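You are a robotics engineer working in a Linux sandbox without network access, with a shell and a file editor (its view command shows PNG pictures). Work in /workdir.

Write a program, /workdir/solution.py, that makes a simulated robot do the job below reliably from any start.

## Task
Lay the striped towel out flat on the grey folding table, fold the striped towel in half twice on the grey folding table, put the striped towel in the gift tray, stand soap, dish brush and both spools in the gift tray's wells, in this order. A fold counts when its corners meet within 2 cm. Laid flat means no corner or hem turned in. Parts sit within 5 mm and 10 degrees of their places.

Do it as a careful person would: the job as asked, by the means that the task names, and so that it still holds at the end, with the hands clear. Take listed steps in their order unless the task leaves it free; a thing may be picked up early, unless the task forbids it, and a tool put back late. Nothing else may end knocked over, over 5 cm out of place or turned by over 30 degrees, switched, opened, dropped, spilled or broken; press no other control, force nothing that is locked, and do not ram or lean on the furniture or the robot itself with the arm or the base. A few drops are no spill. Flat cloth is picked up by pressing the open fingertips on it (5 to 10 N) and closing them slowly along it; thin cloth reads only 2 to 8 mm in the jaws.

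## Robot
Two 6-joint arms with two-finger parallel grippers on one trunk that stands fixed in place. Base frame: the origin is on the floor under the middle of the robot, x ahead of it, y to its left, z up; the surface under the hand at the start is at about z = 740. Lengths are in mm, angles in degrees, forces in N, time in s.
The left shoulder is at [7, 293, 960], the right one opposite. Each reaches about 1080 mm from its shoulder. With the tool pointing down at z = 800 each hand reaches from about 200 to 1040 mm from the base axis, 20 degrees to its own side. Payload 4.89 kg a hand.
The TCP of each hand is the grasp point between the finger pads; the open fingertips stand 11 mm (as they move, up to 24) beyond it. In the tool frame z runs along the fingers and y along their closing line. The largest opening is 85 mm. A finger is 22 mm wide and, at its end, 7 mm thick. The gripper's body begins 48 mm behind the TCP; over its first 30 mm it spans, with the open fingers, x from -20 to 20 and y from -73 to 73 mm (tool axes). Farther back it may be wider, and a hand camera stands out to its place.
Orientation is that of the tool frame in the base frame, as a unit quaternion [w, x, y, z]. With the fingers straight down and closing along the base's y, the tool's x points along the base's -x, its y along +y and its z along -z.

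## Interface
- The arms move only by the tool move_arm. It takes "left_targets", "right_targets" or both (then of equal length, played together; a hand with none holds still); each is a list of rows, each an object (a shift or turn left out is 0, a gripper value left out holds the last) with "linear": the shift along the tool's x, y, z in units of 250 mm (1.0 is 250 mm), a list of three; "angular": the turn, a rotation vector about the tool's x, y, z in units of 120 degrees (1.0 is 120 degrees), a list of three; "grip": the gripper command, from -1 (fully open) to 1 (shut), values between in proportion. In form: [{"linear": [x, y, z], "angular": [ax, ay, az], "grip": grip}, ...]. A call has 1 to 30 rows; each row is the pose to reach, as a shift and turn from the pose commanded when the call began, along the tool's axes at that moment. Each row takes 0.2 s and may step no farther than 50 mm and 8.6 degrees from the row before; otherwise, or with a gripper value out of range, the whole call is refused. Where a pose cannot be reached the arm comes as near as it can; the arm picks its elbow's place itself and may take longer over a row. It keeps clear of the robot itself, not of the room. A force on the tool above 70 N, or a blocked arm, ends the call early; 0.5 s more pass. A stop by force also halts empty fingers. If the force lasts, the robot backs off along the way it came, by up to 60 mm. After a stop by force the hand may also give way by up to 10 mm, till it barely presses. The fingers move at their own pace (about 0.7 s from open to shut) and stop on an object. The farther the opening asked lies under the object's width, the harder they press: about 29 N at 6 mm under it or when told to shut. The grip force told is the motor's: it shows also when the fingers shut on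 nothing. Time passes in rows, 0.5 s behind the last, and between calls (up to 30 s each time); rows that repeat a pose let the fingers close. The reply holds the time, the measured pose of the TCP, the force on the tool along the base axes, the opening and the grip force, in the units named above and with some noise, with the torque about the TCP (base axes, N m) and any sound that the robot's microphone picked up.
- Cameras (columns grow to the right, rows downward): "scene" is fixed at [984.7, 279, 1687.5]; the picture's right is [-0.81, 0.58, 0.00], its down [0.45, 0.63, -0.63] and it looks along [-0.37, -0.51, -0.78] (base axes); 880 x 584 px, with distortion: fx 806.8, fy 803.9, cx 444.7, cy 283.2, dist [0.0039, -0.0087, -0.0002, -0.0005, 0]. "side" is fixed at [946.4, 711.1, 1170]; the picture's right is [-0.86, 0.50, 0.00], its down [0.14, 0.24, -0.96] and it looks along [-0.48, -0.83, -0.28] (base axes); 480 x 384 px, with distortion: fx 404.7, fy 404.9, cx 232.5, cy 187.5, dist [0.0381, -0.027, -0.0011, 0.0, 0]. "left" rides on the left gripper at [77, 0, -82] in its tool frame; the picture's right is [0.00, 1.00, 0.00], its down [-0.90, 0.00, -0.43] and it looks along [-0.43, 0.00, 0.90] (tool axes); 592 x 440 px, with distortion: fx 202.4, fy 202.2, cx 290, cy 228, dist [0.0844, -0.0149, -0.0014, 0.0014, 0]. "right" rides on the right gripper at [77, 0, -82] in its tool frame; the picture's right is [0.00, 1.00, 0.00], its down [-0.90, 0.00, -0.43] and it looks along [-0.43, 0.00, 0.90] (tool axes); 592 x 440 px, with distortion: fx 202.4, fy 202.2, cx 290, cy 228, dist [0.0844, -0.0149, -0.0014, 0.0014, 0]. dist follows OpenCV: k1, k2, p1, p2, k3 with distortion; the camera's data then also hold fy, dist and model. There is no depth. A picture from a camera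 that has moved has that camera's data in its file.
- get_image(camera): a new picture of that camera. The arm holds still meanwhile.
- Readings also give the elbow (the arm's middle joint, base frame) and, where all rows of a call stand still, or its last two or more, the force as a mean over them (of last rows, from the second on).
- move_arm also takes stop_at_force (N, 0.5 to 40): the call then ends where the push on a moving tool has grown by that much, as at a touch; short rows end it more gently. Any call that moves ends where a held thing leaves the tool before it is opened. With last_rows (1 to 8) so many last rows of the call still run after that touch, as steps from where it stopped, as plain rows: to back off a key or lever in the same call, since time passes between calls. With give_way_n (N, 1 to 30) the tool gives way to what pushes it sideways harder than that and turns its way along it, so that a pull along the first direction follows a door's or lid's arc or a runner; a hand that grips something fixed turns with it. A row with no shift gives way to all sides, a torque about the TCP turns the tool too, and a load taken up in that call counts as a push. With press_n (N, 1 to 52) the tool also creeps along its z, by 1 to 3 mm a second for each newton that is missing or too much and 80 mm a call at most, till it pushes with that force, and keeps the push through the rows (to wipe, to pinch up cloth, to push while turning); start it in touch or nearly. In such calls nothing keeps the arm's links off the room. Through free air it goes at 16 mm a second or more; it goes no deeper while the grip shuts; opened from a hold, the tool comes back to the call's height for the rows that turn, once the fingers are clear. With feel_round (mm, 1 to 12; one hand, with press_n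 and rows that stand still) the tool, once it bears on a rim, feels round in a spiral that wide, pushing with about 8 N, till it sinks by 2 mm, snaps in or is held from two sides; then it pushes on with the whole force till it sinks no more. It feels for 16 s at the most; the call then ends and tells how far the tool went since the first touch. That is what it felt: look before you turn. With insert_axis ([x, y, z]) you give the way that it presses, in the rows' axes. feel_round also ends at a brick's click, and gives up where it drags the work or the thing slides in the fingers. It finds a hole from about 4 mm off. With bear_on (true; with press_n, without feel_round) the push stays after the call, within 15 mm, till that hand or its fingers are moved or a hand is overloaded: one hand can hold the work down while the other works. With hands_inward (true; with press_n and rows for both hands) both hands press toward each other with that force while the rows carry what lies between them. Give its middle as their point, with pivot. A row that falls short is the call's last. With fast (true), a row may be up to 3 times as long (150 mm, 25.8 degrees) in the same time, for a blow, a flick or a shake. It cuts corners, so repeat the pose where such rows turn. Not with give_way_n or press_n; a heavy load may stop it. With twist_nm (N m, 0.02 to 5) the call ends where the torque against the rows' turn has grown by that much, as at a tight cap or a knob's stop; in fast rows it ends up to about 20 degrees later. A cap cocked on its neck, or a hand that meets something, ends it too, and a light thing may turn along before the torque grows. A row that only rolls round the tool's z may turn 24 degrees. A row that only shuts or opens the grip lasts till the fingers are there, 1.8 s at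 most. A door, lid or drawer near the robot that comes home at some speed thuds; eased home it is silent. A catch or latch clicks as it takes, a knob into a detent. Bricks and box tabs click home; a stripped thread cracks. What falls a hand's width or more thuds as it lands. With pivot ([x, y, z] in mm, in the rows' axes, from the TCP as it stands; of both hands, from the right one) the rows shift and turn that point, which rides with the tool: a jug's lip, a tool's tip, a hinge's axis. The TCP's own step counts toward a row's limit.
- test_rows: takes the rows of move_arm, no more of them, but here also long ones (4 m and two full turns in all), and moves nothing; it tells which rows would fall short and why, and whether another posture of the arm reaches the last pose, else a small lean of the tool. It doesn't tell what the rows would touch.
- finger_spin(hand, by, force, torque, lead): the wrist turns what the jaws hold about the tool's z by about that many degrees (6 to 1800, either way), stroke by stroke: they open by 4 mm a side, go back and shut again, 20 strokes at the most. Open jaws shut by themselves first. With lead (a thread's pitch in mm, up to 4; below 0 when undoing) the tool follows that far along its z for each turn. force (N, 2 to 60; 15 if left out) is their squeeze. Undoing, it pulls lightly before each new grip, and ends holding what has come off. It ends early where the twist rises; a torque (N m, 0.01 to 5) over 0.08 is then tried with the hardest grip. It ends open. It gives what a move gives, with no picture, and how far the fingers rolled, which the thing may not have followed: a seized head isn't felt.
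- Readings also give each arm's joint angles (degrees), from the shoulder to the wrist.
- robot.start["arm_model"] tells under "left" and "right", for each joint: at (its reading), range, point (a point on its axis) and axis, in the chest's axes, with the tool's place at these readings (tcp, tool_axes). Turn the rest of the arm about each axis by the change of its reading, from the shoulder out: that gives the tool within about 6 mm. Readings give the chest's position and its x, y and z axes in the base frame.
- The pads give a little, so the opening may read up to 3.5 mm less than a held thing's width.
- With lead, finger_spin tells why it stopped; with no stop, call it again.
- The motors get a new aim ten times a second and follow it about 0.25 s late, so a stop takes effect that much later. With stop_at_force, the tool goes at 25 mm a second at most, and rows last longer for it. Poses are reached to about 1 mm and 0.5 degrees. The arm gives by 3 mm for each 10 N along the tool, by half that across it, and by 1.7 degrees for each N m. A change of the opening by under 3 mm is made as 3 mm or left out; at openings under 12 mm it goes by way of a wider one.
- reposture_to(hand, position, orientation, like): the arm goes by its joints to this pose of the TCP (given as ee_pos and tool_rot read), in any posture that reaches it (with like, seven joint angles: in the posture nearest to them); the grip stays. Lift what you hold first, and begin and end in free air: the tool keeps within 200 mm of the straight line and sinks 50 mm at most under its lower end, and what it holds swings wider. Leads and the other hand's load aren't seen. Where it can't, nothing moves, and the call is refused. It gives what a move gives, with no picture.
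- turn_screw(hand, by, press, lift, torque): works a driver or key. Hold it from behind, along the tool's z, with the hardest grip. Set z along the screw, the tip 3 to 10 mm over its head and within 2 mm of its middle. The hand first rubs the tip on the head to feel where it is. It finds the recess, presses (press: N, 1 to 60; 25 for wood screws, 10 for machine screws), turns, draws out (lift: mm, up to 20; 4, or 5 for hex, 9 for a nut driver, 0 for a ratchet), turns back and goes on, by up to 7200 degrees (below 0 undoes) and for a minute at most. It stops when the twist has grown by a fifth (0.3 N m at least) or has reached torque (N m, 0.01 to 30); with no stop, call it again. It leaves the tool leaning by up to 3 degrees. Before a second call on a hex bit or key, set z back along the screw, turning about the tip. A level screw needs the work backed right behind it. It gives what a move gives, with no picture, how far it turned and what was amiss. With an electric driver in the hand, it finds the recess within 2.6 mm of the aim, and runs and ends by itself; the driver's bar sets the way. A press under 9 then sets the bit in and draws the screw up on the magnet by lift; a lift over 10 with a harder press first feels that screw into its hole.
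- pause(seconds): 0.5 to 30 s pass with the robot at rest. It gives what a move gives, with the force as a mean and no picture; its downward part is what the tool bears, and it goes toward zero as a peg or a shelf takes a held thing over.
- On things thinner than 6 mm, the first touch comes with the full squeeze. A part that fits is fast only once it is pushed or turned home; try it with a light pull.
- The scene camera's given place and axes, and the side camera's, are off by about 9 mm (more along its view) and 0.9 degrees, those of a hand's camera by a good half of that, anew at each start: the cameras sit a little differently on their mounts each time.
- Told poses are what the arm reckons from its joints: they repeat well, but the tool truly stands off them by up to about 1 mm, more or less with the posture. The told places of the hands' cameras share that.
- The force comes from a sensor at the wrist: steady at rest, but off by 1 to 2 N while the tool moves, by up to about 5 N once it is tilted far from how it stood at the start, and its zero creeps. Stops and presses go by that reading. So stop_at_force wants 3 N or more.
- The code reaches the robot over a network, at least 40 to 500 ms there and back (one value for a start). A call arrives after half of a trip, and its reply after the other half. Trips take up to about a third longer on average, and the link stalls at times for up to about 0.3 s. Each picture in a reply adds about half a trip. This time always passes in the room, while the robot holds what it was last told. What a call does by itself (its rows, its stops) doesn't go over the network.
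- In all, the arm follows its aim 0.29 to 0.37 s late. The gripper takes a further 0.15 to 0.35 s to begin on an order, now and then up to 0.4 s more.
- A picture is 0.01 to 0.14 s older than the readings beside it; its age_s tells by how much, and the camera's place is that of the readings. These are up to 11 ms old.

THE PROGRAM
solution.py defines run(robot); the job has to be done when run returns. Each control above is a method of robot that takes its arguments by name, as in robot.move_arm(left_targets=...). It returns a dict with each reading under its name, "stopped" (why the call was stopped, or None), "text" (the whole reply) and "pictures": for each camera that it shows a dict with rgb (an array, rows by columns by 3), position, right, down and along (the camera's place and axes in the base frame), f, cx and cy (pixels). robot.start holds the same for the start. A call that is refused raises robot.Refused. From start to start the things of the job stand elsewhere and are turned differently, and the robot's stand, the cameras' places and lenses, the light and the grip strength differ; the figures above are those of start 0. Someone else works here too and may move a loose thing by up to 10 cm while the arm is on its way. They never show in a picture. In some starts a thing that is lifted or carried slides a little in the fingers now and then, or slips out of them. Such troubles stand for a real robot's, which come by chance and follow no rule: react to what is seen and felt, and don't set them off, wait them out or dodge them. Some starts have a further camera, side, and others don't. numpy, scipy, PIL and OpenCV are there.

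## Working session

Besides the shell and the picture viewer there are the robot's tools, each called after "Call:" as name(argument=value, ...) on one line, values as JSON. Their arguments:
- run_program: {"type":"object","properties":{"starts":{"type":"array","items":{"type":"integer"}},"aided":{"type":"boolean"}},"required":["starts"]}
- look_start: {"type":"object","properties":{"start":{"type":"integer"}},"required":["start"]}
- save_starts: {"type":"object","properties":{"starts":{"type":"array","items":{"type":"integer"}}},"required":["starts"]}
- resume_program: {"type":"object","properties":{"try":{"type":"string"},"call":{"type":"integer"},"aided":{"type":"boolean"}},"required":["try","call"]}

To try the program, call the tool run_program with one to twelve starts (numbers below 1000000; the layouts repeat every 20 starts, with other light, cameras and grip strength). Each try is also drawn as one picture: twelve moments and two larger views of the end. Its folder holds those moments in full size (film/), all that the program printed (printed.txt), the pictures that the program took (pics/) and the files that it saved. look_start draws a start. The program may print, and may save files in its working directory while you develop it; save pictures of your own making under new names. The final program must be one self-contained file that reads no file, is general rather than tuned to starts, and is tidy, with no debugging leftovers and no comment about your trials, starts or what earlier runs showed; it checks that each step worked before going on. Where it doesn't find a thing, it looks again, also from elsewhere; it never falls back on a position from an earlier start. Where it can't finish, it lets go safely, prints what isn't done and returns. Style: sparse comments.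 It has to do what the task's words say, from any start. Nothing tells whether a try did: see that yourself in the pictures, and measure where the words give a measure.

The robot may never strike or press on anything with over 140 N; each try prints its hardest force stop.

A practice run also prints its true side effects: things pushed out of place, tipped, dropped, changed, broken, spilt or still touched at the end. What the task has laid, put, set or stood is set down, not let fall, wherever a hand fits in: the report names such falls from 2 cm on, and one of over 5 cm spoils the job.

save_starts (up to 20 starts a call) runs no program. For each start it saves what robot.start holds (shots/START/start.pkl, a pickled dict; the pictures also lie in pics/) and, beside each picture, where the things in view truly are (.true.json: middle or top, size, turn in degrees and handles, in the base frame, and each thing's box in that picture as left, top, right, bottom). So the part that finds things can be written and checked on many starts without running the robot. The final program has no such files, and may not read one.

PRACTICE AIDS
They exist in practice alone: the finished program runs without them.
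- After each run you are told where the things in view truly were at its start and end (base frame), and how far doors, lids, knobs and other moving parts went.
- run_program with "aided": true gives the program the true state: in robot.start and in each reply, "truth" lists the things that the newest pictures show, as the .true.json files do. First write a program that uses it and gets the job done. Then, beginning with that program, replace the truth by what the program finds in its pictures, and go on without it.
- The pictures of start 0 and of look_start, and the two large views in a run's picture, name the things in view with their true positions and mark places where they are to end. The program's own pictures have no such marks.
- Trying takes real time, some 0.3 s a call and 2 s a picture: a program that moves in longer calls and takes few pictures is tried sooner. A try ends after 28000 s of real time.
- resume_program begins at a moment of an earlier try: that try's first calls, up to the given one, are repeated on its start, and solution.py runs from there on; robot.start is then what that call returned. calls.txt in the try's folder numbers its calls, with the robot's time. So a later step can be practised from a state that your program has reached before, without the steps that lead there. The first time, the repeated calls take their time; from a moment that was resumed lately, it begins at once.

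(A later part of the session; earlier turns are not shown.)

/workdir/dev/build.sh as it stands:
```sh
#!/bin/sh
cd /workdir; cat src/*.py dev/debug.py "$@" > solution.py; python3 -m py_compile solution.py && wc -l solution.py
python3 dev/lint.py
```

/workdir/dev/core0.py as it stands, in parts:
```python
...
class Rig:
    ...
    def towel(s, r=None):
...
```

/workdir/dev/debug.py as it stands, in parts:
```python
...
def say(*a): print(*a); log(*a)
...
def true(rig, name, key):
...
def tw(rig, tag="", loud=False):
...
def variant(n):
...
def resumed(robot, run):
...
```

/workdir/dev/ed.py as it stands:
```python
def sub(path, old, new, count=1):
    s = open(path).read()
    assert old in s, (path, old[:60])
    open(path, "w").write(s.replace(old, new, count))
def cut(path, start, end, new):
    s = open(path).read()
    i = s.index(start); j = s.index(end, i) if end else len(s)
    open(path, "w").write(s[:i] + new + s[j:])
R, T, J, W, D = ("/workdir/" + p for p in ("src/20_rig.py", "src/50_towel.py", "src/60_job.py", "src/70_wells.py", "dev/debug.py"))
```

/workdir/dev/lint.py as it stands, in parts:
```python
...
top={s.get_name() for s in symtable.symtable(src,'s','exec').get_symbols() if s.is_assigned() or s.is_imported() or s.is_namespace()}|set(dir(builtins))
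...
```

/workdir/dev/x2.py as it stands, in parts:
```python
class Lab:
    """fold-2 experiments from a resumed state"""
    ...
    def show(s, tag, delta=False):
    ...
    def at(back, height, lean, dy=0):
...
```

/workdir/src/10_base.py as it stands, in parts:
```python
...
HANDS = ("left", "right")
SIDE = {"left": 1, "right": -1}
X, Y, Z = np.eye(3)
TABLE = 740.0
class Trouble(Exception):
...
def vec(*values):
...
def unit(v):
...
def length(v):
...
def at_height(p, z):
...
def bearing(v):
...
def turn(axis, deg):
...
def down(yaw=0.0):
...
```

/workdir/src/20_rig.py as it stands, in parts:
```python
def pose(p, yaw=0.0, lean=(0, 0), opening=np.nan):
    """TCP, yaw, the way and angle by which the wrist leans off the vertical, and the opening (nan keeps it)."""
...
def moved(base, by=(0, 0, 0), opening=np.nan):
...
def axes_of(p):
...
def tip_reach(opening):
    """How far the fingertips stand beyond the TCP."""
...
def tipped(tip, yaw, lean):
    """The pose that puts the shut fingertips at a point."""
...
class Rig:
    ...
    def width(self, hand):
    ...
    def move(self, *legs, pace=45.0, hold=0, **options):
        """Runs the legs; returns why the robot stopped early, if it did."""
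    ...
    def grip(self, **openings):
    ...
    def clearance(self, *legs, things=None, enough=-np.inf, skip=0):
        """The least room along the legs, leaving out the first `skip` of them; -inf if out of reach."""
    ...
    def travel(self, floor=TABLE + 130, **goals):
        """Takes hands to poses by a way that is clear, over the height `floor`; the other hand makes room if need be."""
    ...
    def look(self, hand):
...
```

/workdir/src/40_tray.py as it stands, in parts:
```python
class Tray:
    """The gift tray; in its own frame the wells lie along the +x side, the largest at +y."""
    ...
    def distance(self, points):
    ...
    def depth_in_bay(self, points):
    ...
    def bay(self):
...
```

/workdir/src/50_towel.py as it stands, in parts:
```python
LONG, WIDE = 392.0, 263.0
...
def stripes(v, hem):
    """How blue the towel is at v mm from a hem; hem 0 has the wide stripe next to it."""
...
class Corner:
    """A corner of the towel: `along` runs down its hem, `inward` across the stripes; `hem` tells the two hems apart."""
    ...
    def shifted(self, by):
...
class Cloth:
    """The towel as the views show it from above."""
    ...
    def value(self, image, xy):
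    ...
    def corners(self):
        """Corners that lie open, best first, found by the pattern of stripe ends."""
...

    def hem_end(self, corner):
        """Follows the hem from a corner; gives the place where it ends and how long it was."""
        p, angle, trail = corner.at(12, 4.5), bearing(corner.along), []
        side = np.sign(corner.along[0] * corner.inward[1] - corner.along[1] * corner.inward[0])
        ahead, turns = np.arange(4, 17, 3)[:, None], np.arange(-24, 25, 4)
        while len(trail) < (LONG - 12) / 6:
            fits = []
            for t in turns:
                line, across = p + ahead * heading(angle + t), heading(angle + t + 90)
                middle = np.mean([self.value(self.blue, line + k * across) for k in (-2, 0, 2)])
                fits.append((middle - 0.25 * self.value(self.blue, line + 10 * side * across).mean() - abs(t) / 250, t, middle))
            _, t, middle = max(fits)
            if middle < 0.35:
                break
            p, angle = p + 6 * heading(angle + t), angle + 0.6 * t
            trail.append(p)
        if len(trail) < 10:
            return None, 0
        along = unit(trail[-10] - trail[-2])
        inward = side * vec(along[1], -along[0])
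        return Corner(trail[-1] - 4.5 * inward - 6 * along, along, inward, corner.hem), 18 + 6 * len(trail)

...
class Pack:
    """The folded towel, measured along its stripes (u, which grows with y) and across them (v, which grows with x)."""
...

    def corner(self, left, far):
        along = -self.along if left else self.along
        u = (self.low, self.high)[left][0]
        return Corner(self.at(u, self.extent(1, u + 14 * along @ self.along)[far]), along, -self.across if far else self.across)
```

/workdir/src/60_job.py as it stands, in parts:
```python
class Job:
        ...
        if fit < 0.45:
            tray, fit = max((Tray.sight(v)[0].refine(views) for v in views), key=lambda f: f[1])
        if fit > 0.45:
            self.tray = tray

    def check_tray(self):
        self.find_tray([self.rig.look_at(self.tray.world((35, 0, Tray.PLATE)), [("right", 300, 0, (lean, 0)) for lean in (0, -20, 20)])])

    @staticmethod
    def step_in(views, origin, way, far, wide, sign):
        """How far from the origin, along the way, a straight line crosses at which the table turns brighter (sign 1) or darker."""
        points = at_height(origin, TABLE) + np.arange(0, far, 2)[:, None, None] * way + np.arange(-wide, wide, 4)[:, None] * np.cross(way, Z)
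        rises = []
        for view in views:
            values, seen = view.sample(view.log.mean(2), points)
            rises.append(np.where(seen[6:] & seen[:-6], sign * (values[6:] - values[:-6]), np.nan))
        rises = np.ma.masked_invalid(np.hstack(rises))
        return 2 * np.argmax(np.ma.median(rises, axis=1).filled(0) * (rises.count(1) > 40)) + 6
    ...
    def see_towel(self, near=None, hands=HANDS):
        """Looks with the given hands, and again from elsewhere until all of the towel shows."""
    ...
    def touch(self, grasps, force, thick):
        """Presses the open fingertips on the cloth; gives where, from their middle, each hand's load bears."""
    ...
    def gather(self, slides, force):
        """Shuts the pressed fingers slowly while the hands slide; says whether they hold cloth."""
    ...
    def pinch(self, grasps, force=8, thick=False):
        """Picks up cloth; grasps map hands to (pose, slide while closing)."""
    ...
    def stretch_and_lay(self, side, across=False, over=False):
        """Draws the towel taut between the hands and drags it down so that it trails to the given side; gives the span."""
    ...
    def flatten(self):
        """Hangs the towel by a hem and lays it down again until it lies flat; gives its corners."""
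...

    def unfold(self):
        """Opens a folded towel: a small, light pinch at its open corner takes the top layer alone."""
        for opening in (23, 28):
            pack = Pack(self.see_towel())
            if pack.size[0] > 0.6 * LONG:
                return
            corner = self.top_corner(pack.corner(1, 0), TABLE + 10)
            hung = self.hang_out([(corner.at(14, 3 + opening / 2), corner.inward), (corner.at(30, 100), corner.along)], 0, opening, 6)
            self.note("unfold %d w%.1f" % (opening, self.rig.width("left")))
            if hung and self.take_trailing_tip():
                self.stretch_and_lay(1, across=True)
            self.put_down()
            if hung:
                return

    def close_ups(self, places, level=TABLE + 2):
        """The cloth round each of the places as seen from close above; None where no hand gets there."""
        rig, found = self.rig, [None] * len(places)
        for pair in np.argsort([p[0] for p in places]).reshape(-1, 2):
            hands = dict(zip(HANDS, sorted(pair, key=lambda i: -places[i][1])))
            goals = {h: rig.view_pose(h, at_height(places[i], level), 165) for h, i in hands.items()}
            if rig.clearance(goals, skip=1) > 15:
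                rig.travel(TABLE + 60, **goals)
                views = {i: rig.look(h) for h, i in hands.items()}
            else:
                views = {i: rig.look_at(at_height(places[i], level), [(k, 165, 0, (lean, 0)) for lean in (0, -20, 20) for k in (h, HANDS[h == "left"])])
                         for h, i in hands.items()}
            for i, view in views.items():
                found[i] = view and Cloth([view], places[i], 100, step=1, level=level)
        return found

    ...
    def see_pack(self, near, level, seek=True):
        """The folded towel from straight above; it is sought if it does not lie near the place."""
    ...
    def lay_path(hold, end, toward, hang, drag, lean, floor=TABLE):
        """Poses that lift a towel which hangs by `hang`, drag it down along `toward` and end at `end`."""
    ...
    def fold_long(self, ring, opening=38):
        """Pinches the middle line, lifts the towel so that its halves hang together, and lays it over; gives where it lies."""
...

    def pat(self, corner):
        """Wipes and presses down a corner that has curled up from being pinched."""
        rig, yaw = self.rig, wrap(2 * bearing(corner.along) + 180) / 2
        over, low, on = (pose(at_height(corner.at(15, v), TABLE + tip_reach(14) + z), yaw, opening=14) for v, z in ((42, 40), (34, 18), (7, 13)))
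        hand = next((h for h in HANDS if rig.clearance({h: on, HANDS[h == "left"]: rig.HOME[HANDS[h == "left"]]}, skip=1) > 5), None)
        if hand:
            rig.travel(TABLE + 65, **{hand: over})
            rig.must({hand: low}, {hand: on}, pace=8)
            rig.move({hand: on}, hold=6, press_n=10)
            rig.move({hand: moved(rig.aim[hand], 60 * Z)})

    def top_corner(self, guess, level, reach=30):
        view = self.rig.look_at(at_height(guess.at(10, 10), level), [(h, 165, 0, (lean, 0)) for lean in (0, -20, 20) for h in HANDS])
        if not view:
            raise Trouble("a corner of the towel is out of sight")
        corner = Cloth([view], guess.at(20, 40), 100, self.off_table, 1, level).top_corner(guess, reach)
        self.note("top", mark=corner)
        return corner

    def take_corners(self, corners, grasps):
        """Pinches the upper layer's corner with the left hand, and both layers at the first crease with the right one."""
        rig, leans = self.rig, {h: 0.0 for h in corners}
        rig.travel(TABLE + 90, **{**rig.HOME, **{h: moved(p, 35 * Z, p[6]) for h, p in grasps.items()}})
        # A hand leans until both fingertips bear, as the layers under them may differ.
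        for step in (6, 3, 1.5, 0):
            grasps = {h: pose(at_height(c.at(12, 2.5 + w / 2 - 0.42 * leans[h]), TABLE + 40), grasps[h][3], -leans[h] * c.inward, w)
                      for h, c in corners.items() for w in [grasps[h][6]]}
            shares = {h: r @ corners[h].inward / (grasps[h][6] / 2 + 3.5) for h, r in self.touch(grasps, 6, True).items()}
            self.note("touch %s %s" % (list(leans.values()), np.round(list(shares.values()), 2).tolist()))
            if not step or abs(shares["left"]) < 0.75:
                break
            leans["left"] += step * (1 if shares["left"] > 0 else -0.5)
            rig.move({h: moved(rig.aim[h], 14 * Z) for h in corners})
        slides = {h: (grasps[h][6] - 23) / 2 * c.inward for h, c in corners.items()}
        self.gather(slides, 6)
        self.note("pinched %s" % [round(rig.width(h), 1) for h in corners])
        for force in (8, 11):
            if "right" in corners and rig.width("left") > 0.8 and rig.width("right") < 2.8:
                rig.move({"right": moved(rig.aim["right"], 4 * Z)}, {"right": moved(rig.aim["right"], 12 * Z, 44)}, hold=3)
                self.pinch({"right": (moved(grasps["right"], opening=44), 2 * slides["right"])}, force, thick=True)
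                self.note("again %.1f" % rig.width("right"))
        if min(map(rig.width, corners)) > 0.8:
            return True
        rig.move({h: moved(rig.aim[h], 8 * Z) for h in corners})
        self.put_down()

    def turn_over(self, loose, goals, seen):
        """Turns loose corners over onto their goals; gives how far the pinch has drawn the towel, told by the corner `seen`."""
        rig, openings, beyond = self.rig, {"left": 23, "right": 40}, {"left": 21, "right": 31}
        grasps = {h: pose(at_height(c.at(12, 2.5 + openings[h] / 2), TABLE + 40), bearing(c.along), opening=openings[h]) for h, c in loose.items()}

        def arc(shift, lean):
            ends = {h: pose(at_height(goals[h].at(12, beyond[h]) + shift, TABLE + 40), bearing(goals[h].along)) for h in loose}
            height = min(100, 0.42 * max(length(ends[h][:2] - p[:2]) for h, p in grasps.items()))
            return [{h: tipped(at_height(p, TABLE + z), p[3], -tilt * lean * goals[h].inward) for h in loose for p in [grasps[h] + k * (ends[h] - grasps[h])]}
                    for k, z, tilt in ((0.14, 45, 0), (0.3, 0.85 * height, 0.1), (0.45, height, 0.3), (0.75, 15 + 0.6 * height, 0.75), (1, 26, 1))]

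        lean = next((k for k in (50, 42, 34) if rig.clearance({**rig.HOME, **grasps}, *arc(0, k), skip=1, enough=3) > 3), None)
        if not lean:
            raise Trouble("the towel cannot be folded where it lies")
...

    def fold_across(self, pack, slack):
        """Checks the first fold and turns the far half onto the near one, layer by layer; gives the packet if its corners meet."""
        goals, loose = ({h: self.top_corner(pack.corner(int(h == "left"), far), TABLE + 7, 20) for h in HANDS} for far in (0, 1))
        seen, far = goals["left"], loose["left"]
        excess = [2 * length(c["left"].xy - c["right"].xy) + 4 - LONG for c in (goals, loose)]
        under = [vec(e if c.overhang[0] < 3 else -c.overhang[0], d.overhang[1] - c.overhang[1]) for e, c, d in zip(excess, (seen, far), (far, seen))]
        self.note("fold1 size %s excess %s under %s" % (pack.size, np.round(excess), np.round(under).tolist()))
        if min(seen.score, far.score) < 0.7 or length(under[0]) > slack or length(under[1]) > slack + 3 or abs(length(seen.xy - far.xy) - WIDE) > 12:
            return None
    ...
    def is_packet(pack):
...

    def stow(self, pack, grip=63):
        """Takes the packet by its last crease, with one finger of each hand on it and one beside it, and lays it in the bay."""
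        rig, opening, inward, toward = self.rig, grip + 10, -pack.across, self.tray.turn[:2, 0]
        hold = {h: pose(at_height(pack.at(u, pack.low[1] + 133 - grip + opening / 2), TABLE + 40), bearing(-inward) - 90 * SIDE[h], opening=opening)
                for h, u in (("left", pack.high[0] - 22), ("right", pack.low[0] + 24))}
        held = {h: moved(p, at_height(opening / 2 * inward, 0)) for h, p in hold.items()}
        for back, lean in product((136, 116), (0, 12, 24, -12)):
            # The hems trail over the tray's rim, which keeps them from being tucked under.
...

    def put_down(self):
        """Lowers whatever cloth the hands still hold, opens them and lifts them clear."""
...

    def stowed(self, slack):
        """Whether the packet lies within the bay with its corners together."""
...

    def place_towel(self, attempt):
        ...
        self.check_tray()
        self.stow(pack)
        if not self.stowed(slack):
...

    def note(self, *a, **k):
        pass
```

```bash
cd /workdir; python3 dev/f2.py 072 | cut -c1-200; python3 dev/f2.py 070 | cut -c1-200;  python3 dev/f2.py 071 | cut -c1-200; python3 dev/f2.py 069 | cut -c1-200
```

```text
82 720 T [3.75,0.0][-1.14,0.9] [0.0, 3.6] z3.0 f6.6 w23.1 | face/inset [(2, 12), (7, 10)] moved(u,v) [[0, 12], [-1, 13]] S [2, -10]
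82 744 T [0.0,0.0][-0.39,0.23] [2.0, 4.4] z2.8 f6.9 w23.1 | face/inset [(3, 12), (7, 9)] moved(u,v) [[5, 5], [3, -2]] S [6, -3]
82 789 B [0.0][0.61] [1.5] z5.3 f5.7 w22.8 | face/inset [(4, 11)] moved(u,v) [[10, 10]] S [4, 0]
83 347 T [10.5,0.0][-0.9,0.2] [0.0, 4.3] z7.2 f1.1 w22.8 | face/inset [(7, 13), (1, 11)] moved(u,v) [[4, -2], [3, -3]] S [2, -6]
83 387 T [6.0,0.0][1.8,0.89] [0.0, 4.3] z4.5 f0.6 w23.2 | face/inset [(5, 12), (0, 11)] moved(u,v) [[0, 11], [1, 10]] S [1, -9]
83 796 T [0.0,0.0][0.74,-0.0] [1.9, 4.0] z2.3 f2. w22.8 | face/inset [(1, 10), (-2, 6)] moved(u,v) [[0, 12], [6, 13]] S [8, 3]
83 859 B [4.5][0.12] [1.9] z4.7 f1.1 w22.8 | face/inset [(1, 7)] moved(u,v) [[-1, 13]] S [1, 0]
84 556 T [3.75,0.0][-0.54,-0.38] [1.2, 3.5] z2.3 f5.5 w23.5 | face/inset [(3, 14), (5, 9)] moved(u,v) [[0, 8], [0, 8]] S [1, -5]
84 632 B [3.75][-0.94] [0.0] z2.4 f6.1 w22.8 | face/inset [(2, 12), (5, 12)] moved(u,v) [[0, 11], [-1, 12]] S [0, 0]
84 665 B [6.0][-0.58] [2.0] z3.2 f7.4 w22.8 | face/inset [(3, 10), (6, 11)] moved(u,v) [[1, 8], [0, 6]] S [0, 0]
84 729 B [6.0][-0.05] [6.5] z2.1 f6.6 w23.2 | face/inset [(2, 12)] moved(u,v) [[0, 8]] S [0, 0]
85 307 T [0.0,0.0][-0.03,0.07] [8.4, 4.4] z1.8 f5.6 w23.6 | face/inset [(6, 12), (7, 7)] moved(u,v) [[3, 1], [3, 1]] S [5, -1]
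85 778 T [6.0,0.0][-0.24,-0.77] [0.8, 5.5] z3.6 f1.4 w22.8 | face/inset [(7, 12), (12, 0)] moved(u,v) [[0, 11], [0, 12]] S [2, -7]
85 803 T [0.0,0.0][-0.68,-0.15] [8.7, 4.8] z2.0 f3.3 w22.8 | face/inset [(13, -1), (7, 11)] moved(u,v) [[4, 3], [3, -1]] S [5, 1]
88 219 T [0.0,0.0][0.07,-0.43] [8.0, 5.6] z2.0 f7.2 w23.4 | face/inset [(6, 11), (11, 10)] moved(u,v) [[3, 0], [4, 1]] S [7, 2]
88 728 T [0.0,0.0][-0.21,-0.64] [8.0, 3.8] z1.8 f7.8 w23.1 | face/inset [(6, 12), (9, 7)] moved(u,v) [[4, 1], [4, 2]] S [4, -1]
88 778 B [6.0][0.62] [0.0] z2.4 f7.3 w23.1 | face/inset [(4, 10)] moved(u,v) [[1, 12]] S [0, 0]
88 801 B [0.0][0.16] [0.0] z-0.5 f4.6 w22.8 | face/inset [(-40, 14)] moved(u,v) [[0, 0]] S [0, 0]
88 824 B [0.0][-0.38] [0.0] z-0.4 f3.2 w23.1 | face/inset [(-38, 12)] moved(u,v) [[0, 0]] S [0, 0]
88 854 B [4.5][0.73] [0.0] z0.8 f7.3 w22.8 | face/inset [(-27, 27)] moved(u,v) [[0, -13]] S [13, 1]
90 500 T [0.0,0.0][0.13,0.51] [2.4, 3.6] z1.8 f9.7 w23.6 | face/inset [(3, 11), (3, 11)] moved(u,v) [[1, 14], [1, 0]] S [7, 0]
90 550 B [6.0][-0.41] [1.9] z1.8 f7.3 w23.2 | face/inset [(-1, 12)] moved(u,v) [[0, 6]] S [0, 0]
90 781 T [6.0,0.0][-0.34,0.31] [0.0, 4.3] z3.4 f6.1 w23.2 | face/inset [(6, 8), (8, 7)] moved(u,v) [[0, 13], [0, 12]] S [1, -6]
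90 806 T [0.0,0.0][0.69,2.21] [8.4, 4.3] z2.2 f8.1 w23.2 | face/inset [(7, 8), (8, 6)] moved(u,v) [[2, 2], [3, 1]] S [7, -5]
91 326 T [0.0,0.0][0.11,0.19] [6.0, 5.5] z1.9 f6.1 w23.2 | face/inset [(3, 11), (10, 5)] moved(u,v) [[4, 2], [2, 0]] S [8, -1]
91 385 B [3.75][-1.41] [0.0] z1.8 f6.7 w22.8 | face/inset [(3, 16)] moved(u,v) [[0, 11]] S [0, 0]
91 413 B [-3.0][0.34] [0.0] z1.6 f6.9 w23.2 | face/inset [(5, 13)] moved(u,v) [[0, -11]] S [0, 0]
91 449 B [3.75][-1.85] [0.0] z1.7 f6.4 w22.8 | face/inset [(2, 15)] moved(u,v) [[0, 10]] S [0, 0]
91 472 B [0.0][0.08] [2.0] z0.8 f6.9 w23.5 | face/inset [(4, 12)] moved(u,v) [[1, 16]] S [0, 0]
91 1134 T [0.0,0.0][0.38,0.02] [6.8, 4.8] z1.7 f8.2 w22.8 | face/inset [(2, 9), (4, 12)] moved(u,v) [[6, 10], [2, 10]] S [9, 5]Traceback (most recent call last):
  File "/workdir/dev/f2.py", line 11, in <module>
    h=re.search(r'l p\[(.*?)\] y(-?\d+) l\[.*?\] f\[(.*?)\] w([\d.]+)',prev[2]); p=np.array(h[1].split(),float); yaw=np.radians(float(h[2])); al=np.array([np.cos(yaw),np.sin(yaw)]); inw=np.array([al[1],-al[0]])
                                                                       ~~~~^^^
TypeError: 'NoneType' object is not subscriptable
Traceback (most recent call last):
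  File "/workdir/dev/f2.py", line 11, in <module>
    h=re.search(r'l p\[(.*?)\] y(-?\d+) l\[.*?\] f\[(.*?)\] w([\d.]+)',prev[2]); p=np.array(h[1].split(),float); yaw=np.radians(float(h[2])); al=np.array([np.cos(yaw),np.sin(yaw)]); inw=np.array([al[1],-al[0]])
                                                                       ~~~~^^^
TypeError: 'NoneType' object is not subscriptable
```

```bash
cd /workdir; cp -r src src_bak_072; cat > /tmp/e.py <<'E'
exec(open('/workdir/dev/ed.py').read())
cut(T, "    def corner(self, left, far):", None, '''    def corner(self, left, far):
        ends = self.low, self.high
        return Corner(self.at(ends[left][0], ends[far][1]), -self.along if left else self.along, -self.across if far else self.across)


''')
cut(J, "    def take_corners(self", "    def fold_across(", '''    def take_corners(self, corners, grasps):
        """Pinches the upper layer's corner with the left hand, and both layers at the first crease with the right one."""
        rig = self.rig
        rig.travel(TABLE + 90, **{**rig.HOME, **{h: moved(p, 35 * Z, p[6]) for h, p in grasps.items()}})
        slides = {h: (grasps[h][6] - 23) / 2 * c.inward for h, c in corners.items()}
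        self.touch(grasps, 6, True)
        self.note("touch [%s]" % length(grasps["left"][4:6]).__round__(1))
        self.gather(slides, 6)
        self.note("pinched %s" % [round(rig.width(h), 1) for h in corners])
        for force in (8, 11):
            if "right" in corners and rig.width("left") > 0.8 and rig.width("right") < 2.8:
                rig.move({"right": moved(rig.aim["right"], 4 * Z)}, {"right": moved(rig.aim["right"], 12 * Z, 44)}, hold=3)
                self.pinch({"right": (moved(grasps["right"], opening=44), 2 * slides["right"])}, force, thick=True)
                self.note("again %.1f" % rig.width("right"))
        if min(map(rig.width, corners)) > 0.8:
            return True
        rig.move({h: moved(rig.aim[h], 8 * Z) for h in corners})
        self.put_down()

    FIRST = 23

    def turn_over(self, loose, goals, seen, tilt=0):
        """Turns loose corners over onto their goals; gives how far the pinch has drawn the towel, told by the corner `seen`."""
        rig, openings, tilts = self.rig, {"left": self.FIRST if len(loose) > 1 else 23, "right": 40}, {"left": tilt, "right": 0}
        grasps = {h: pose(at_height(c.at(12, 2.5 + w / 2 - 0.42 * tilts[h]), TABLE + 40), bearing(c.along), -tilts[h] * c.inward, w)
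                  for h, c in loose.items() for w in [openings[h]]}

        def arc(shift, lean):
            ends = {h: pose(at_height(goals[h].at(12, 7.5 + 0.59 * openings[h]) + shift, TABLE + 40), bearing(goals[h].along)) for h in loose}
            height = min(100, 0.42 * max(length(ends[h][:2] - p[:2]) for h, p in grasps.items()))
            return [{h: tipped(at_height(p, TABLE + z), p[3], -part * lean * goals[h].inward) for h in loose for p in [grasps[h] + k * (ends[h] - grasps[h])]}
                    for k, z, part in ((0.14, 45, 0), (0.3, 0.85 * height, 0.1), (0.45, height, 0.3), (0.75, 15 + 0.6 * height, 0.75), (1, 26, 1))]

        lean = next((k for k in (50, 42, 34) if rig.clearance({**rig.HOME, **grasps}, *arc(0, k), skip=1, enough=3) > 3), None)
        if not lean:
            raise Trouble("the towel cannot be folded where it lies")
        if not self.take_corners(loose, grasps):
            return None
        if rig.move(*arc(0, lean)[:3], pace=18):
            rig.move(arc(0, lean)[2], pace=18)
        now = Cloth([rig.look("left")], seen.at(20, 40), 100, step=1, level=TABLE + 9).top_corner(seen, 20)
        self.note("flight %s" % [round(rig.width(h), 1) for h in loose], mark=now)
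        shift = (now.xy - seen.xy) * (now.score > 0.55 and (len(loose) > 1 or length(now.xy - seen.xy) > 6))
        if rig.move(*arc(shift, lean)[3:], pace=15, hold=1):
            rig.move(arc(shift, lean)[-1], pace=15, hold=1)
        rig.grip(**{h: 24 for h in loose})
        back = {h: moved(rig.aim[h], -30 * axes_of(rig.aim[h])[:, 2]) for h in loose}
        rig.move(back, pace=10)
        rig.move({h: pose(at_height(p[:2] + 25 * goals[h].inward, TABLE + 125), p[3]) for h, p in back.items()})
        self.note("turned")
        return shift

''')
cut(J, "    def stow(self", "    def put_down(", '''    def carry_packet(self, pack, place, toward, floor, grip=63):
        """Takes the packet by its last crease, with one finger of each hand on it and one beside it, and lays it down hems first."""
        rig, opening, inward = self.rig, grip + 10, -pack.across
        hold = {h: pose(at_height(pack.at(u, pack.low[1] + 133 - grip + opening / 2), TABLE + 40), bearing(-inward) - 90 * SIDE[h], opening=opening)
                for h, u in (("left", pack.high[0] - 22), ("right", pack.low[0] + 24))}
        held = {h: moved(p, at_height(opening / 2 * inward, 0)) for h, p in hold.items()}
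        for back, lean in product((136, 116), (0, 12, 24, -12)):
            # The hems trail over the tray's rim, which keeps them from being tucked under.
            path = self.lay_path(held, place + (69 - grip) * toward, toward, 139 - grip, 0, 0, floor)
            path = [{h: moved(p, 30 * Z) for h, p in path[0].items()}] + [{h: moved(p, at_height(-b * toward, rise)) + pose(0 * Z, 0, k * lean * toward, 0) for h, p in path[-1].items()}
                                                   for b, rise, k in ((back, 126, 1), (back, 66, 1), (86, 44, 0.8), (36, 14, 0.3), (0, 0, 0))]
            if rig.clearance(hold, *path, skip=1, enough=0) > 0 and rig.clearance({"left": moved(path[1]["left"], 15 * X)}, skip=1) > -np.inf:
                break
        else:
            raise Trouble("the towel cannot be carried from where it lies")
        self.note("stow drag %d lean %d" % (back, lean))
        rig.travel(**{h: moved(p, 50 * Z, opening) for h, p in hold.items()})
        if self.pinch({h: (p, opening / 2 * inward) for h, p in hold.items()}, thick=True):
            self.note("stow pinched")
            if not (rig.move(path[0], pace=25, hold=3) or rig.move(*path[1:3], pace=30, hold=3) or rig.move(*path[3:], pace=22)):
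                rig.move({h: moved(rig.aim[h]) for h in HANDS}, hold=5, press_n=6)
                self.note("stow down")
                rig.move(*({h: moved(rig.aim[h], at_height(w / 2 * toward, tip_reach(w) - tip_reach(0)), w) for h in HANDS}
                           for w in np.linspace(16, grip - 4, 4)), press_n=6)
                rig.move({h: moved(rig.aim[h], 90 * Z) for h in HANDS})
        self.put_down()

''')
sub(J, "self.stow(pack)", "self.carry_packet(pack, self.tray.bay(), self.tray.turn[:2, 0], Tray.FLOOR)")
E
python3 /tmp/e.py; cat dev/e23.py; cat > dev/e24.py <<'E'
def run(robot):
    s = Lab(robot); job, rig, pack = s.job, s.rig, s.pack
    v = variant(4); job.FIRST = (40, 48, 34, 56)[v]
    fl = job.note
    def note(tag, *a, **k):
        fl(tag, *a, **k)
        if tag.startswith(("pinched", "flight", "turned", "stow pinched")): s.show(tag[:24], tag.startswith(("pinched", "flight")))
    job.note = note
    goals, loose = ({h: job.top_corner(pack.corner(int(h == "left"), far), TABLE + 7, 20) for h in HANDS} for far in (0, 1))
    seen = goals["left"]; s.show("F1")
    shift = job.turn_over(loose, goals, seen)
    s.focus = seen.at(98, 70); s.top("turned"); s.show("F2")
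    for k in range(2):
        pack = job.see_pack(seen.at(98, 66), TABLE + 8)
        job.carry_packet(pack, pack.at(pack.low[0] / 2 + pack.high[0] / 2, pack.low[1] + 66), pack.across, TABLE)
        s.top("hung"); s.show("rehung")
E
rm -f dev/var/*; sh dev/build.sh dev/x2.py dev/e24.py
```

```text
def run(robot):
    lab = Lab(robot); job = lab.job; lab.focus = lab.pack.middle - (50, 0)
    pack = job.fold_across(lab.pack, 13); lab.show("F2"); say("ok", bool(pack), "%.0f" % lab.rig.state["clock"]); lab.top("F2")
    pack = pack or job.see_pack(lab.focus, TABLE + 10); job.check_tray()
    job.stow(pack); lab.show("stowed"); say(job.stowed(13)); lab.focus = job.tray.bay(); lab.top("bay", hand="right")
    say("real %.0f" % (time.time() - lab.t0))
1839 solution.py
```

Call:
resume_program(try="044_start51", call=98, aided=true)

```text
start 51: the program ran to its end; ended at 295 s after 55 calls; force stops 0; side effects: none; picture: runs/073_start51/film.png
truly, at the start (base frame, mm): striped towel middle [518.0, 6.0, 762.0], its own corners [[488.0, 132.0, 741.0], [568.0, 45.0, 741.0], [446.0, -28.0, 750.0], [547.0, 80.0, 774.0]], 25% lying open; grey folding table top [688.0, 103.0, 740.0], turned -90.0 degrees; gift tray top [508.0, -262.0, 745.0], turned -90.0 degrees; round soap middle [736.0, -474.0, 757.0], turned -164.0 degrees; dish brush middle [517.0, -532.0, 771.0], turned -169.0 degrees; yarn spool middle [383.0, -456.0, 765.0], turned 178.0 degrees; yarn spool middle [502.0, -453.0, 765.0], turned -135.0 degrees; gift tray middle [542.0, -262.0, 752.0], turned -90.0 degrees
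truly, at the end (base frame, mm): striped towel middle [478.0, 137.0, 747.0], its own corners [[428.0, 234.0, 743.0], [430.0, 231.0, 741.0], [428.0, 233.0, 755.0], [414.0, 231.0, 744.0]], 23% lying open; grey folding table top [688.0, 103.0, 740.0], turned -90.0 degrees; gift tray top [508.0, -262.0, 745.0], turned -90.0 degrees; round soap middle [736.0, -474.0, 757.0], turned -164.0 degrees; dish brush middle [517.0, -532.0, 771.0], turned -169.0 degrees; yarn spool middle [383.0, -456.0, 765.0], turned 178.0 degrees; yarn spool middle [502.0, -453.0, 765.0], turned -135.0 degrees; gift tray middle [542.0, -262.0, 752.0], turned -90.0 degrees
VARIANT 0
F1        [[-136,2,7],[-130,2,2],[136,-2,0],[130,-1,8]] xy 271 3d 271 top 10 w 85.2 85.2
pinched [4.3, 4.7] [[9,2,-1],[9,2,0],[-23,-2,0],[-27,-1,-8]]  top 19 w 4.3 4.7
flight [4.0, 4.3] [[0,-1,1],[0,0,0],[-93,3,74],[-89,0,86]]  top 101 w 4.0 4.3
turned    [[-21,0,4],[-15,2,0],[24,0,7],[13,-1,19]] xy 45 3d 45 top 22 w 23.6 24.5
F2        [[-21,0,4],[-15,2,0],[24,0,7],[13,-1,19]] xy 45 3d 45 top 22 w 85.2 24.5
stow pinched [[-23,0,4],[-17,2,0],[29,0,8],[12,-2,17]] xy 52 3d 52 top 33 w 6.5 5.9
rehung    [[5,2,2],[4,-2,0],[2,1,13],[-11,-1,2]] xy 16 3d 17 top 23 w 85.2 58.9
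stow pinched [[4,2,1],[5,-1,0],[3,1,14],[-11,-1,2]] xy 16 3d 19 top 39 w 9.6 7.8
rehung    [[3,2,2],[5,-1,0],[3,1,14],[-11,-1,3]] xy 16 3d 18 top 27 w 85.2 59.5
```

View /workdir/runs/073_start51/snaps.png

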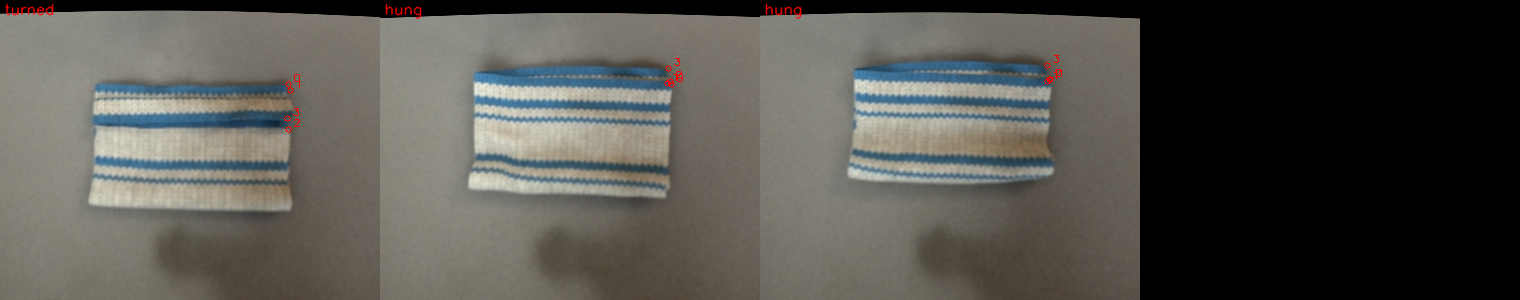

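```bash
cd /workdir; cat > /tmp/e.py <<'E'
exec(open('/workdir/dev/ed.py').read())
cut(J, "    def unfold(self):", "    def close_ups(", '''    def unfold(self):
        """Opens a folded towel by its two uppermost corners, which share a hem: a small, light pinch takes one layer alone."""
        rig = self.rig
        for opening in (23, 27):
            pack = Pack(self.see_towel())
            if pack.size[0] > 0.6 * LONG or abs(pack.along[0]) > 0.5:
                return
            if self.tray.distance(pack.middle) < 30:
                self.carry_packet(pack)
                pack = Pack(self.see_towel())
            top = self.top_corner(pack.corner(1, 0), TABLE + 10)
            below = top.shifted(-np.clip(top.overhang, 0, 20) / 2 @ [top.along, top.inward])
            first, second = (pose(at_height(c.at(3 + opening / 2, 13), TABLE + 40), bearing(c.along) + 90, opening=opening) for c in (top, below))
            aside = pose(at_height(top.at(112, 128), TABLE + 85), first[3])
            if rig.clearance({**rig.HOME, "right": first}, {"right": aside}, {"left": moved(second, 70 * Z, opening)}, {"left": second}, skip=1, enough=0) < 0:
                return
            rig.travel(**{**rig.HOME, "right": moved(first, 50 * Z, opening)})
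            held = self.pinch({"right": (first, (0, 0))}, 6, thick=True)
            self.note("unfold first %.1f" % rig.width("right"))
            if held:
                rig.move({"right": moved(first, 25 * Z)}, {"right": aside}, pace=25)
                rig.move({"left": moved(second, 70 * Z, opening)})
                if self.pinch({"left": (second, (0, 0))}, 6, thick=True):
                    self.note("unfold second %.1f" % rig.width("left"))
                    self.stretch_and_lay(1)
            self.put_down()
            if held:
                return

''')
cut(J, "    def pat(self", "    def top_corner(self", "")
cut(J, "    def take_corners(self", "    @staticmethod\n    def is_packet", '''    def take_corners(self, corners, grasps):
        """Pinches both layers at each of the corners; a thin reading means that the lower one stayed behind."""
        rig, todo = self.rig, HANDS
        rig.travel(TABLE + 90, **{h: moved(p, 35 * Z, p[6]) for h, p in grasps.items()})
        for force, wider in ((6, 0), (8, 4), (11, 8)):
            self.pinch({h: (moved(grasps[h], opening=grasps[h][6] + wider), (8.5 + wider) * corners[h].inward) for h in todo}, force, thick=True)
            self.note("pinched %s" % [round(rig.width(h), 1) for h in corners])
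            todo = [h for h in HANDS if rig.width(h) < 2.8]
            if not todo:
                return True
            rig.move({h: moved(rig.aim[h], 4 * Z) for h in todo}, {h: moved(rig.aim[h], 12 * Z, 48) for h in todo}, hold=3)

    def turn_over(self, loose, goals):
        """Turns the loose corners over onto their goals; gives how far the pinch has drawn the towel."""
        rig, seen = self.rig, goals["left"]
        grasps = {h: pose(at_height(c.at(12, 22.5), TABLE + 40), bearing(c.along), opening=40) for h, c in loose.items()}

        def arc(shift, lean):
            ends = {h: pose(at_height(c.at(12, 39) + shift, TABLE + 40), bearing(c.along)) for h, c in goals.items()}
            return [{h: tipped(at_height(p, TABLE + z), p[3], -tilt * lean * goals[h].inward) for h in HANDS for p in [grasps[h] + k * (ends[h] - grasps[h])]}
                    for k, z, tilt in ((0.14, 45, 0), (0.3, 72, 0.1), (0.45, 85, 0.3), (0.75, 66, 0.75), (1, 26, 1))]

        lean = next((k for k in (50, 42, 34, 25) if rig.clearance(grasps, *arc(0, k), skip=1, enough=3) > 3), None)
        if not lean or not self.take_corners(loose, grasps):
            raise Trouble("the folded towel could not be taken by its corners")
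        if rig.move(*arc(0, lean)[:3], pace=18):
            rig.move(arc(0, lean)[2], pace=18)
        now = Cloth([rig.look("left")], seen.at(20, 40), 100, step=1, level=TABLE + 9).top_corner(seen, 20)
        self.note("flight %s lean %d" % ([round(rig.width(h), 1) for h in loose], lean), mark=now)
        shift = now.xy - seen.xy if now.score > 0.55 else 8 * seen.inward
        if rig.move(*arc(shift, lean)[3:], pace=15, hold=1):
            rig.move(arc(shift, lean)[-1], pace=15, hold=1)
        rig.grip(left=24, right=24)
        back = {h: moved(rig.aim[h], -30 * axes_of(rig.aim[h])[:, 2]) for h in HANDS}
        rig.move(back, pace=10)
        rig.move({h: pose(at_height(p[:2] + 25 * goals[h].inward, TABLE + 125), p[3]) for h, p in back.items()})
        return shift

    def fold_across(self, pack, slack):
        """Checks the first fold and turns the far half onto the near one; gives the packet if it has landed true."""
        goals, loose = ({h: self.top_corner(pack.corner(int(h == "left"), far), TABLE + 7, 20) for h in HANDS} for far in (0, 1))
        near, far = goals["left"], loose["left"]
        excess = [2 * length(c["left"].xy - c["right"].xy) + 4 - LONG for c in (goals, loose)]
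        under = [vec(e if c.overhang[0] < 3 else -c.overhang[0], d.overhang[1] - c.overhang[1]) for e, c, d in zip(excess, (near, far), (far, near))]
        self.note("fold1 size %s excess %s under %s" % (pack.size, np.round(excess), np.round(under).tolist()))
        if min(near.score, far.score) < 0.7 or max(map(length, under)) > slack + 1 or abs(length(near.xy - far.xy) - WIDE) > 12:
            raise Trouble("the corners do not meet after the first fold")
        shift = self.turn_over(loose, goals)
        pack = self.see_pack(near.at(98, 66) + shift, TABLE + 13)
        landing = [pack.cloth.hem_offset(c.shifted(shift), far.hem) for c in goals.values()]
        self.note("turned landing %s" % np.round(landing, 2).tolist())
        return pack

''')
sub(J, '''    def carry_packet(self, pack, place, toward, floor, grip=63):
        """Takes the packet by its last crease, with one finger of each hand on it and one beside it, and lays it down hems first."""
        rig, opening, inward = self.rig, grip + 10, -pack.across
''', '''    def carry_packet(self, pack, to_bay=False, grip=63):
        """Takes the packet by its last crease, one finger on it and one beside it, so that its hems hang straight, and lays it down."""
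        rig, opening, inward = self.rig, grip + 10, -pack.across
        place, toward, floor = ((self.tray.bay(), self.tray.turn[:2, 0], Tray.FLOOR) if to_bay else
                                (vec(max(590, self.edge + 190), self.middle[1]), X[:2], TABLE))
''')
cut(J, "    def stowed(self", "    def note(self", '''    def neat(self, pack, level, slack):
        """Whether the packet's corners lie together."""
        if not self.is_packet(pack):
            self.note("judge none %s" % (pack and pack.size))
            return False
        corner = self.top_corner(pack.corner(1, 0), level, 25)
        self.note("judge %.2f size %s overhang %s" % (corner.score, pack.size, corner.overhang))
        return corner.score > 0.75 and length(corner.overhang) < slack + 3

    def stowed(self, slack):
        """Whether the packet lies within the bay with its corners together."""
        pack = self.see_pack(self.tray.bay(), TABLE + 15, seek=False)
        if not self.neat(pack, TABLE + 16, slack):
            return False
        depth = self.tray.depth_in_bay(pack.at(*np.array(list(product(*zip(pack.low, (pack.high[0], pack.low[1] + 128))))).T)).min()
        self.note("bay depth %.0f" % depth)
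        return depth > -4

    def place_towel(self, attempt):
        """One go at the towel, from however it lies to the bay."""
        slack = min(13 + attempt / 2, 17)
        if attempt:
            self.check_tray()
            self.unfold()
        pack = self.see_pack(self.fold_long(self.flatten()), TABLE + 5)
        if not pack or np.abs(pack.size - (LONG / 2, WIDE)).max() > 25:
            raise Trouble("the first fold is uneven")
        self.carry_packet(self.fold_across(pack, slack))
        pack = self.see_pack(vec(max(590, self.edge + 190), self.middle[1]), TABLE + 10)
        if not self.neat(pack, TABLE + 12, slack):
            raise Trouble("the towel's corners do not meet")
        self.check_tray()
        self.carry_packet(pack, to_bay=True)
        if not self.stowed(slack):
            raise Trouble("the towel does not lie neatly in the tray")

''')
sub(T, "    def hem_end(self, corner):", '''    def hem_offset(self, corner, hem):
        """How far short of a corner the uppermost layer would end if it lay straight, told by its inner stripes."""
        u, v = np.mgrid[10:50:4, 60:116]
        seen, shifts = self.value(self.blue, corner.at(u, v)).mean(0), np.arange(-32, 32)
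        fits = [unit(seen - seen.mean()) @ unit(p - p.mean()) for k in shifts for p in [stripes(v[0] - k, hem)]]
        return shifts[np.argmax(fits)], max(fits)

    def hem_end(self, corner):''')
E
python3 /tmp/e.py; cat > dev/e25.py <<'E'
def run(robot):
    job, rig = resumed(robot, "044"); fl = job.note
    rig.move({"left": moved(rig.aim["left"])})
    def note(tag, *a, **k):
        fl(tag, *a, **k)
        if tag.startswith(("unfold", "span", "flatten", "pair")): say("%.0f" % rig.state["clock"], tag, tw(rig).astype(int).tolist() if tw(rig) is not None else "")
        if tag.startswith("flatten 4"): raise StopIteration
    job.note = note
    job.unfold()
    try: job.flatten(); say("flat", rig.state["clock"])
    except StopIteration: pass
E
sh dev/build.sh dev/e25.py; tail -3 runs/073_start51/calls.txt | cut -c1-150
```

```text
1678 solution.py
151 291.6 s move_arm
152 295.3 s move_arm
153 295.4 s get_image
```

```bash
cd /workdir; cat > dev/e25.py <<'E'
def run(robot):
    s = Lab(robot); job, rig, pack = s.job, s.rig, s.pack; fl = job.note
    def note(tag, *a, **k):
        fl(tag, *a, **k)
        if tag.startswith(("unfold", "span", "flatten", "pair", "turned", "judge", "pinched")): say("%.0f" % rig.state["clock"], tag, tw(rig).astype(int).tolist() if tw(rig) is not None else "")
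        if tag.startswith("flatten 1"): raise StopIteration
    job.note = note
    job.carry_packet(job.fold_across(pack, 13))
    pack = job.see_pack(vec(max(590, job.edge + 190), job.middle[1]), TABLE + 10)
    say(job.neat(pack, TABLE + 12, 13)); s.show("F2")
    job.unfold()
    try: job.flatten(); say("flat", rig.state["clock"])
    except StopIteration: pass
E
sh dev/build.sh dev/x2.py dev/e25.py
```

```text
1823 solution.py
```

Call:
resume_program(try="044_start51", call=98, aided=true)

```text
start 51: the program crashed; ended at 229 s after 23 calls; force stops 0; side effects: none; picture: runs/074_start51/film.png
truly, at the start (base frame, mm): striped towel middle [518.0, 6.0, 762.0], its own corners [[488.0, 132.0, 741.0], [568.0, 45.0, 741.0], [446.0, -28.0, 750.0], [547.0, 80.0, 774.0]], 25% lying open; grey folding table top [688.0, 103.0, 740.0], turned -90.0 degrees; gift tray top [508.0, -262.0, 745.0], turned -90.0 degrees; round soap middle [736.0, -474.0, 757.0], turned -164.0 degrees; dish brush middle [517.0, -532.0, 771.0], turned -169.0 degrees; yarn spool middle [383.0, -456.0, 765.0], turned 178.0 degrees; yarn spool middle [502.0, -453.0, 765.0], turned -135.0 degrees; gift tray middle [542.0, -262.0, 752.0], turned -90.0 degrees
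truly, at the end (base frame, mm): striped towel middle [498.0, 133.0, 745.0], its own corners [[431.0, 225.0, 747.0], [436.0, 227.0, 743.0], [482.0, 224.0, 750.0], [472.0, 224.0, 761.0]], 25% lying open; grey folding table top [688.0, 103.0, 740.0], turned -90.0 degrees; gift tray top [508.0, -262.0, 745.0], turned -90.0 degrees; round soap middle [736.0, -474.0, 757.0], turned -164.0 degrees; dish brush middle [517.0, -532.0, 771.0], turned -169.0 degrees; yarn spool middle [383.0, -456.0, 765.0], turned 178.0 degrees; yarn spool middle [502.0, -453.0, 765.0], turned -135.0 degrees; folded baby jumper middle [524.0, 655.0, 802.0], turned -90.0 degrees; gift tray middle [542.0, -262.0, 752.0], turned -90.0 degrees
214 pinched [7.8, 4.3] [[433, 227, 747], [437, 227, 743], [675, 229, 740], [673, 230, 742]]
229 turned landing [[-6.0, 0.95], [-5.0, 0.95]] [[431, 225, 747], [436, 227, 743], [482, 224, 750], [472, 224, 761]]
Traceback (most recent call last):
  File "solution.py", line 1818, in run
    job.carry_packet(job.fold_across(pack, 13))
    ~~~~~~~~~~~~~~~~^^^^^^^^^^^^^^^^^^^^^^^^^^^
  File "solution.py", line 1317, in carry_packet
    raise Trouble("the towel cannot be carried from where it lies")
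<run_path>.Trouble: the towel cannot be carried from where it lies
```

```bash
cd /workdir; cat dev/t25.py | cut -c1-200; cat dev/fake.py | cut -c1-200; tail -8 runs/074_start51/log.txt | cut -c1-250
```

```text
exec(open('/workdir/dev/lib.py').read()); exec(open('/workdir/dev/fake.py').read())
import json, sys
class FC:
    def __init__(s,*a,**k): pass
    def top_corner(s,g,*a): g.score=1; return g
Cloth=FC
Rig.look=lambda s,h: True
class FP:
    along=vec(0,1); across=vec(1,0)
    def __init__(s,lo,hi): s.low,s.high=lo,hi
    def at(s,u,v): return Pack.at(s,u,v)
for n in map(int,sys.argv[1:]):
    T=json.load(open(f'/workdir/shots/{n}/pics/000_scene.true.json'))['things']
    tb=next(t for t in T if 'table' in t['name'])['top']; 
    job=Job(Fake(n)); rig=job.rig; notes=[]; job.note=lambda t,*a,**k: notes.append(t)
    job.tray=Tray(tb[0]-146,tb[1]-365,0); job.edge=tb[0]-350; rig.wall=tb[1]-695; rig.back=job.edge+690
    job.middle=vec(np.clip(560,job.edge+200,job.edge+330), job.tray.place[1]+126+LONG/2+65)
    out=[]
    try:
        rig.travel(**rig.HOME)
        ring=job.middle+np.array([(-131,196),(-131,-196),(131,-196),(131,196)],float)
        rig.state[ 'left_gripper_width']=3
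        c=job.fold_long(ring); out.append(c)
        C=lambda left,far: Corner(c+(131*(1 if far else -1),98*(1 if left else -1)), vec(0,-1 if left else 1), vec(-1 if far else 1,0))
        goals={'left':C(1,0),'right':C(0,0)}; loose={'left':C(1,1),'right':C(0,1)}
        for k in list(goals.values())+list(loose.values()): job.top_corner(k,TABLE+7)
        leans=[]; g=rig.grip
        def grip(**o): leans.append(round(length(rig.aim['left'][4:6]))); g(**o)
        rig.grip=grip
        job.turn_over(loose,goals,goals["left"]); job.pat(goals['left'])
        b=Corner(c+(75,25),heading(-140),heading(130)); job.top_corner(b,TABLE+5)
        job.turn_over({'left':b},goals,goals["left"]); job.pat(goals['left']); out.append(leans[:])
        job.stow(FP(vec(c[1]-98,c[0]-121),vec(c[1]+98,c[0]-10))); out.append([t for t in notes if 'drag' in t])
        bc=Corner(job.tray.bay()+(-64,98),vec(0,-1),vec(1,0)); job.top_corner(bc,TABLE+16)
        job.hang_out([(bc.at(14,14.5),bc.inward)],0,23,6); out.append('hang ok')
    except Trouble as e: out.append('TROUBLE %s'%e)
    print(n,tb[:2],out,flush=True)
# kinematic stand-in for dry runs
class Fake:
    class Refused(Exception): pass
    def __init__(s, n):
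        s.start = pickle.load(open(f'/workdir/shots/{n}/start.pkl', 'rb')); s.s = dict(s.start); s.arms = {h: Arm(s.start, h) for h in HANDS}
    def move_arm(s, **kw):
        st = dict(s.s); st['stopped'] = None
        for h in HANDS:
            rows = kw.get(h + '_targets')
            if not rows: continue
            assert len(rows) <= 30
            p0 = np.array(st[h + '_ee_pos']); R0 = Rotation.from_quat(np.roll(st[h + '_tool_rot'], -1)).as_matrix()
            q = np.array(st[h + '_joint angles'])[Arm.JOINTS]; lp, lR = p0, R0
            for r in rows:
                p = p0 + R0 @ np.array(r['linear']) * 250; R = R0 @ Rotation.from_rotvec(np.radians(r['angular']) * 120).as_matrix()
                assert length(p - lp) <= 50 and np.degrees(Rotation.from_matrix(lR.T @ R).magnitude()) <= 8.6, (p - lp, np.degrees(Rotation.from_matrix(lR.T @ R).magnitude()))
                lp, lR = p, R
                lean = -unit(R[:2, 2]) * np.degrees(np.arccos(np.clip(-R[2, 2], -1, 1)))
                yaw = bearing((turn((lean[1], -lean[0], 0), length(lean)) @ R)[:, 1]) - 90
                q2 = s.arms[h].solve(pose(p, yaw, lean), q)
                if q2 is None: print('fake: unreachable', h, p, yaw, lean)
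                else: q = q2
            st[h + '_ee_pos'] = p; st[h + '_tool_rot'] = np.roll(Rotation.from_matrix(R).as_quat(), 1); st[h + '_joint angles'] = np.insert(q, 2, 0)
            st[h + '_gripper_width'] = max((1 - rows[-1]['grip']) * 42.5, 2.5)
        st['clock'] = st['clock'] + 0.2 * len(rows or kw['left_targets']) + 0.7
        s.s = st
        return st
    def get_image(s, camera): return s.start
  [223.2|2.8s] {'pace': 10} None l p[432.2 215.8 800.7] y-90 l[-50.  -0.] f[ 0.  -0.2 -0.8] w23.9 r p[433.4  44.2 801.1] y90 l[-50.  -0.] f[ 4.3 -0.6 -1.6] w23.9
  [225.4|1.2s] {} None l p[458.3 215.4 865.6] y-90 l[0. 0.] f[-0.3  0.  -0.2] w23.9 r p[456.8  44.2 864.2] y90 l[0. 0.] f[ 0.4 -0.3  0. ] w23.9
  [229.0|2.3s] {} None l p[ 399.2  420.5 1020.4] y0 l[0. 0.] f[-0.2 -0.4 -0.4] w23.9 r p[536.5 130.1 958.2] y0 l[0. 0.] f[ 0.2  0.  -0.2] w85.2
  look right 6 w85
TOWEL 229s turned landing [[-6.0, 0.95], [-5.0, 0.95]] [[431, 225, 747], [436, 227, 743], [482, 224, 750], [472, 224, 761]] open 0.25 top 761.0 sides [ 7. 47. 15. 43.] diag [51. 40.]
TOWEL  [[431, 225, 747], [436, 227, 743], [482, 224, 750], [472, 224, 761]] open 0.25 top 761.0 sides [ 7. 47. 15. 43.] diag [51. 40.]
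TOWEL  [[431, 225, 747], [436, 227, 743], [482, 224, 750], [472, 224, 761]] open 0.25 top 761.0 sides [ 7. 47. 15. 43.] diag [51. 40.]
229 turned landing [[-6.0, 0.95], [-5.0, 0.95]] [[431, 225, 747], [436, 227, 743], [482, 224, 750], [472, 224, 761]]
```

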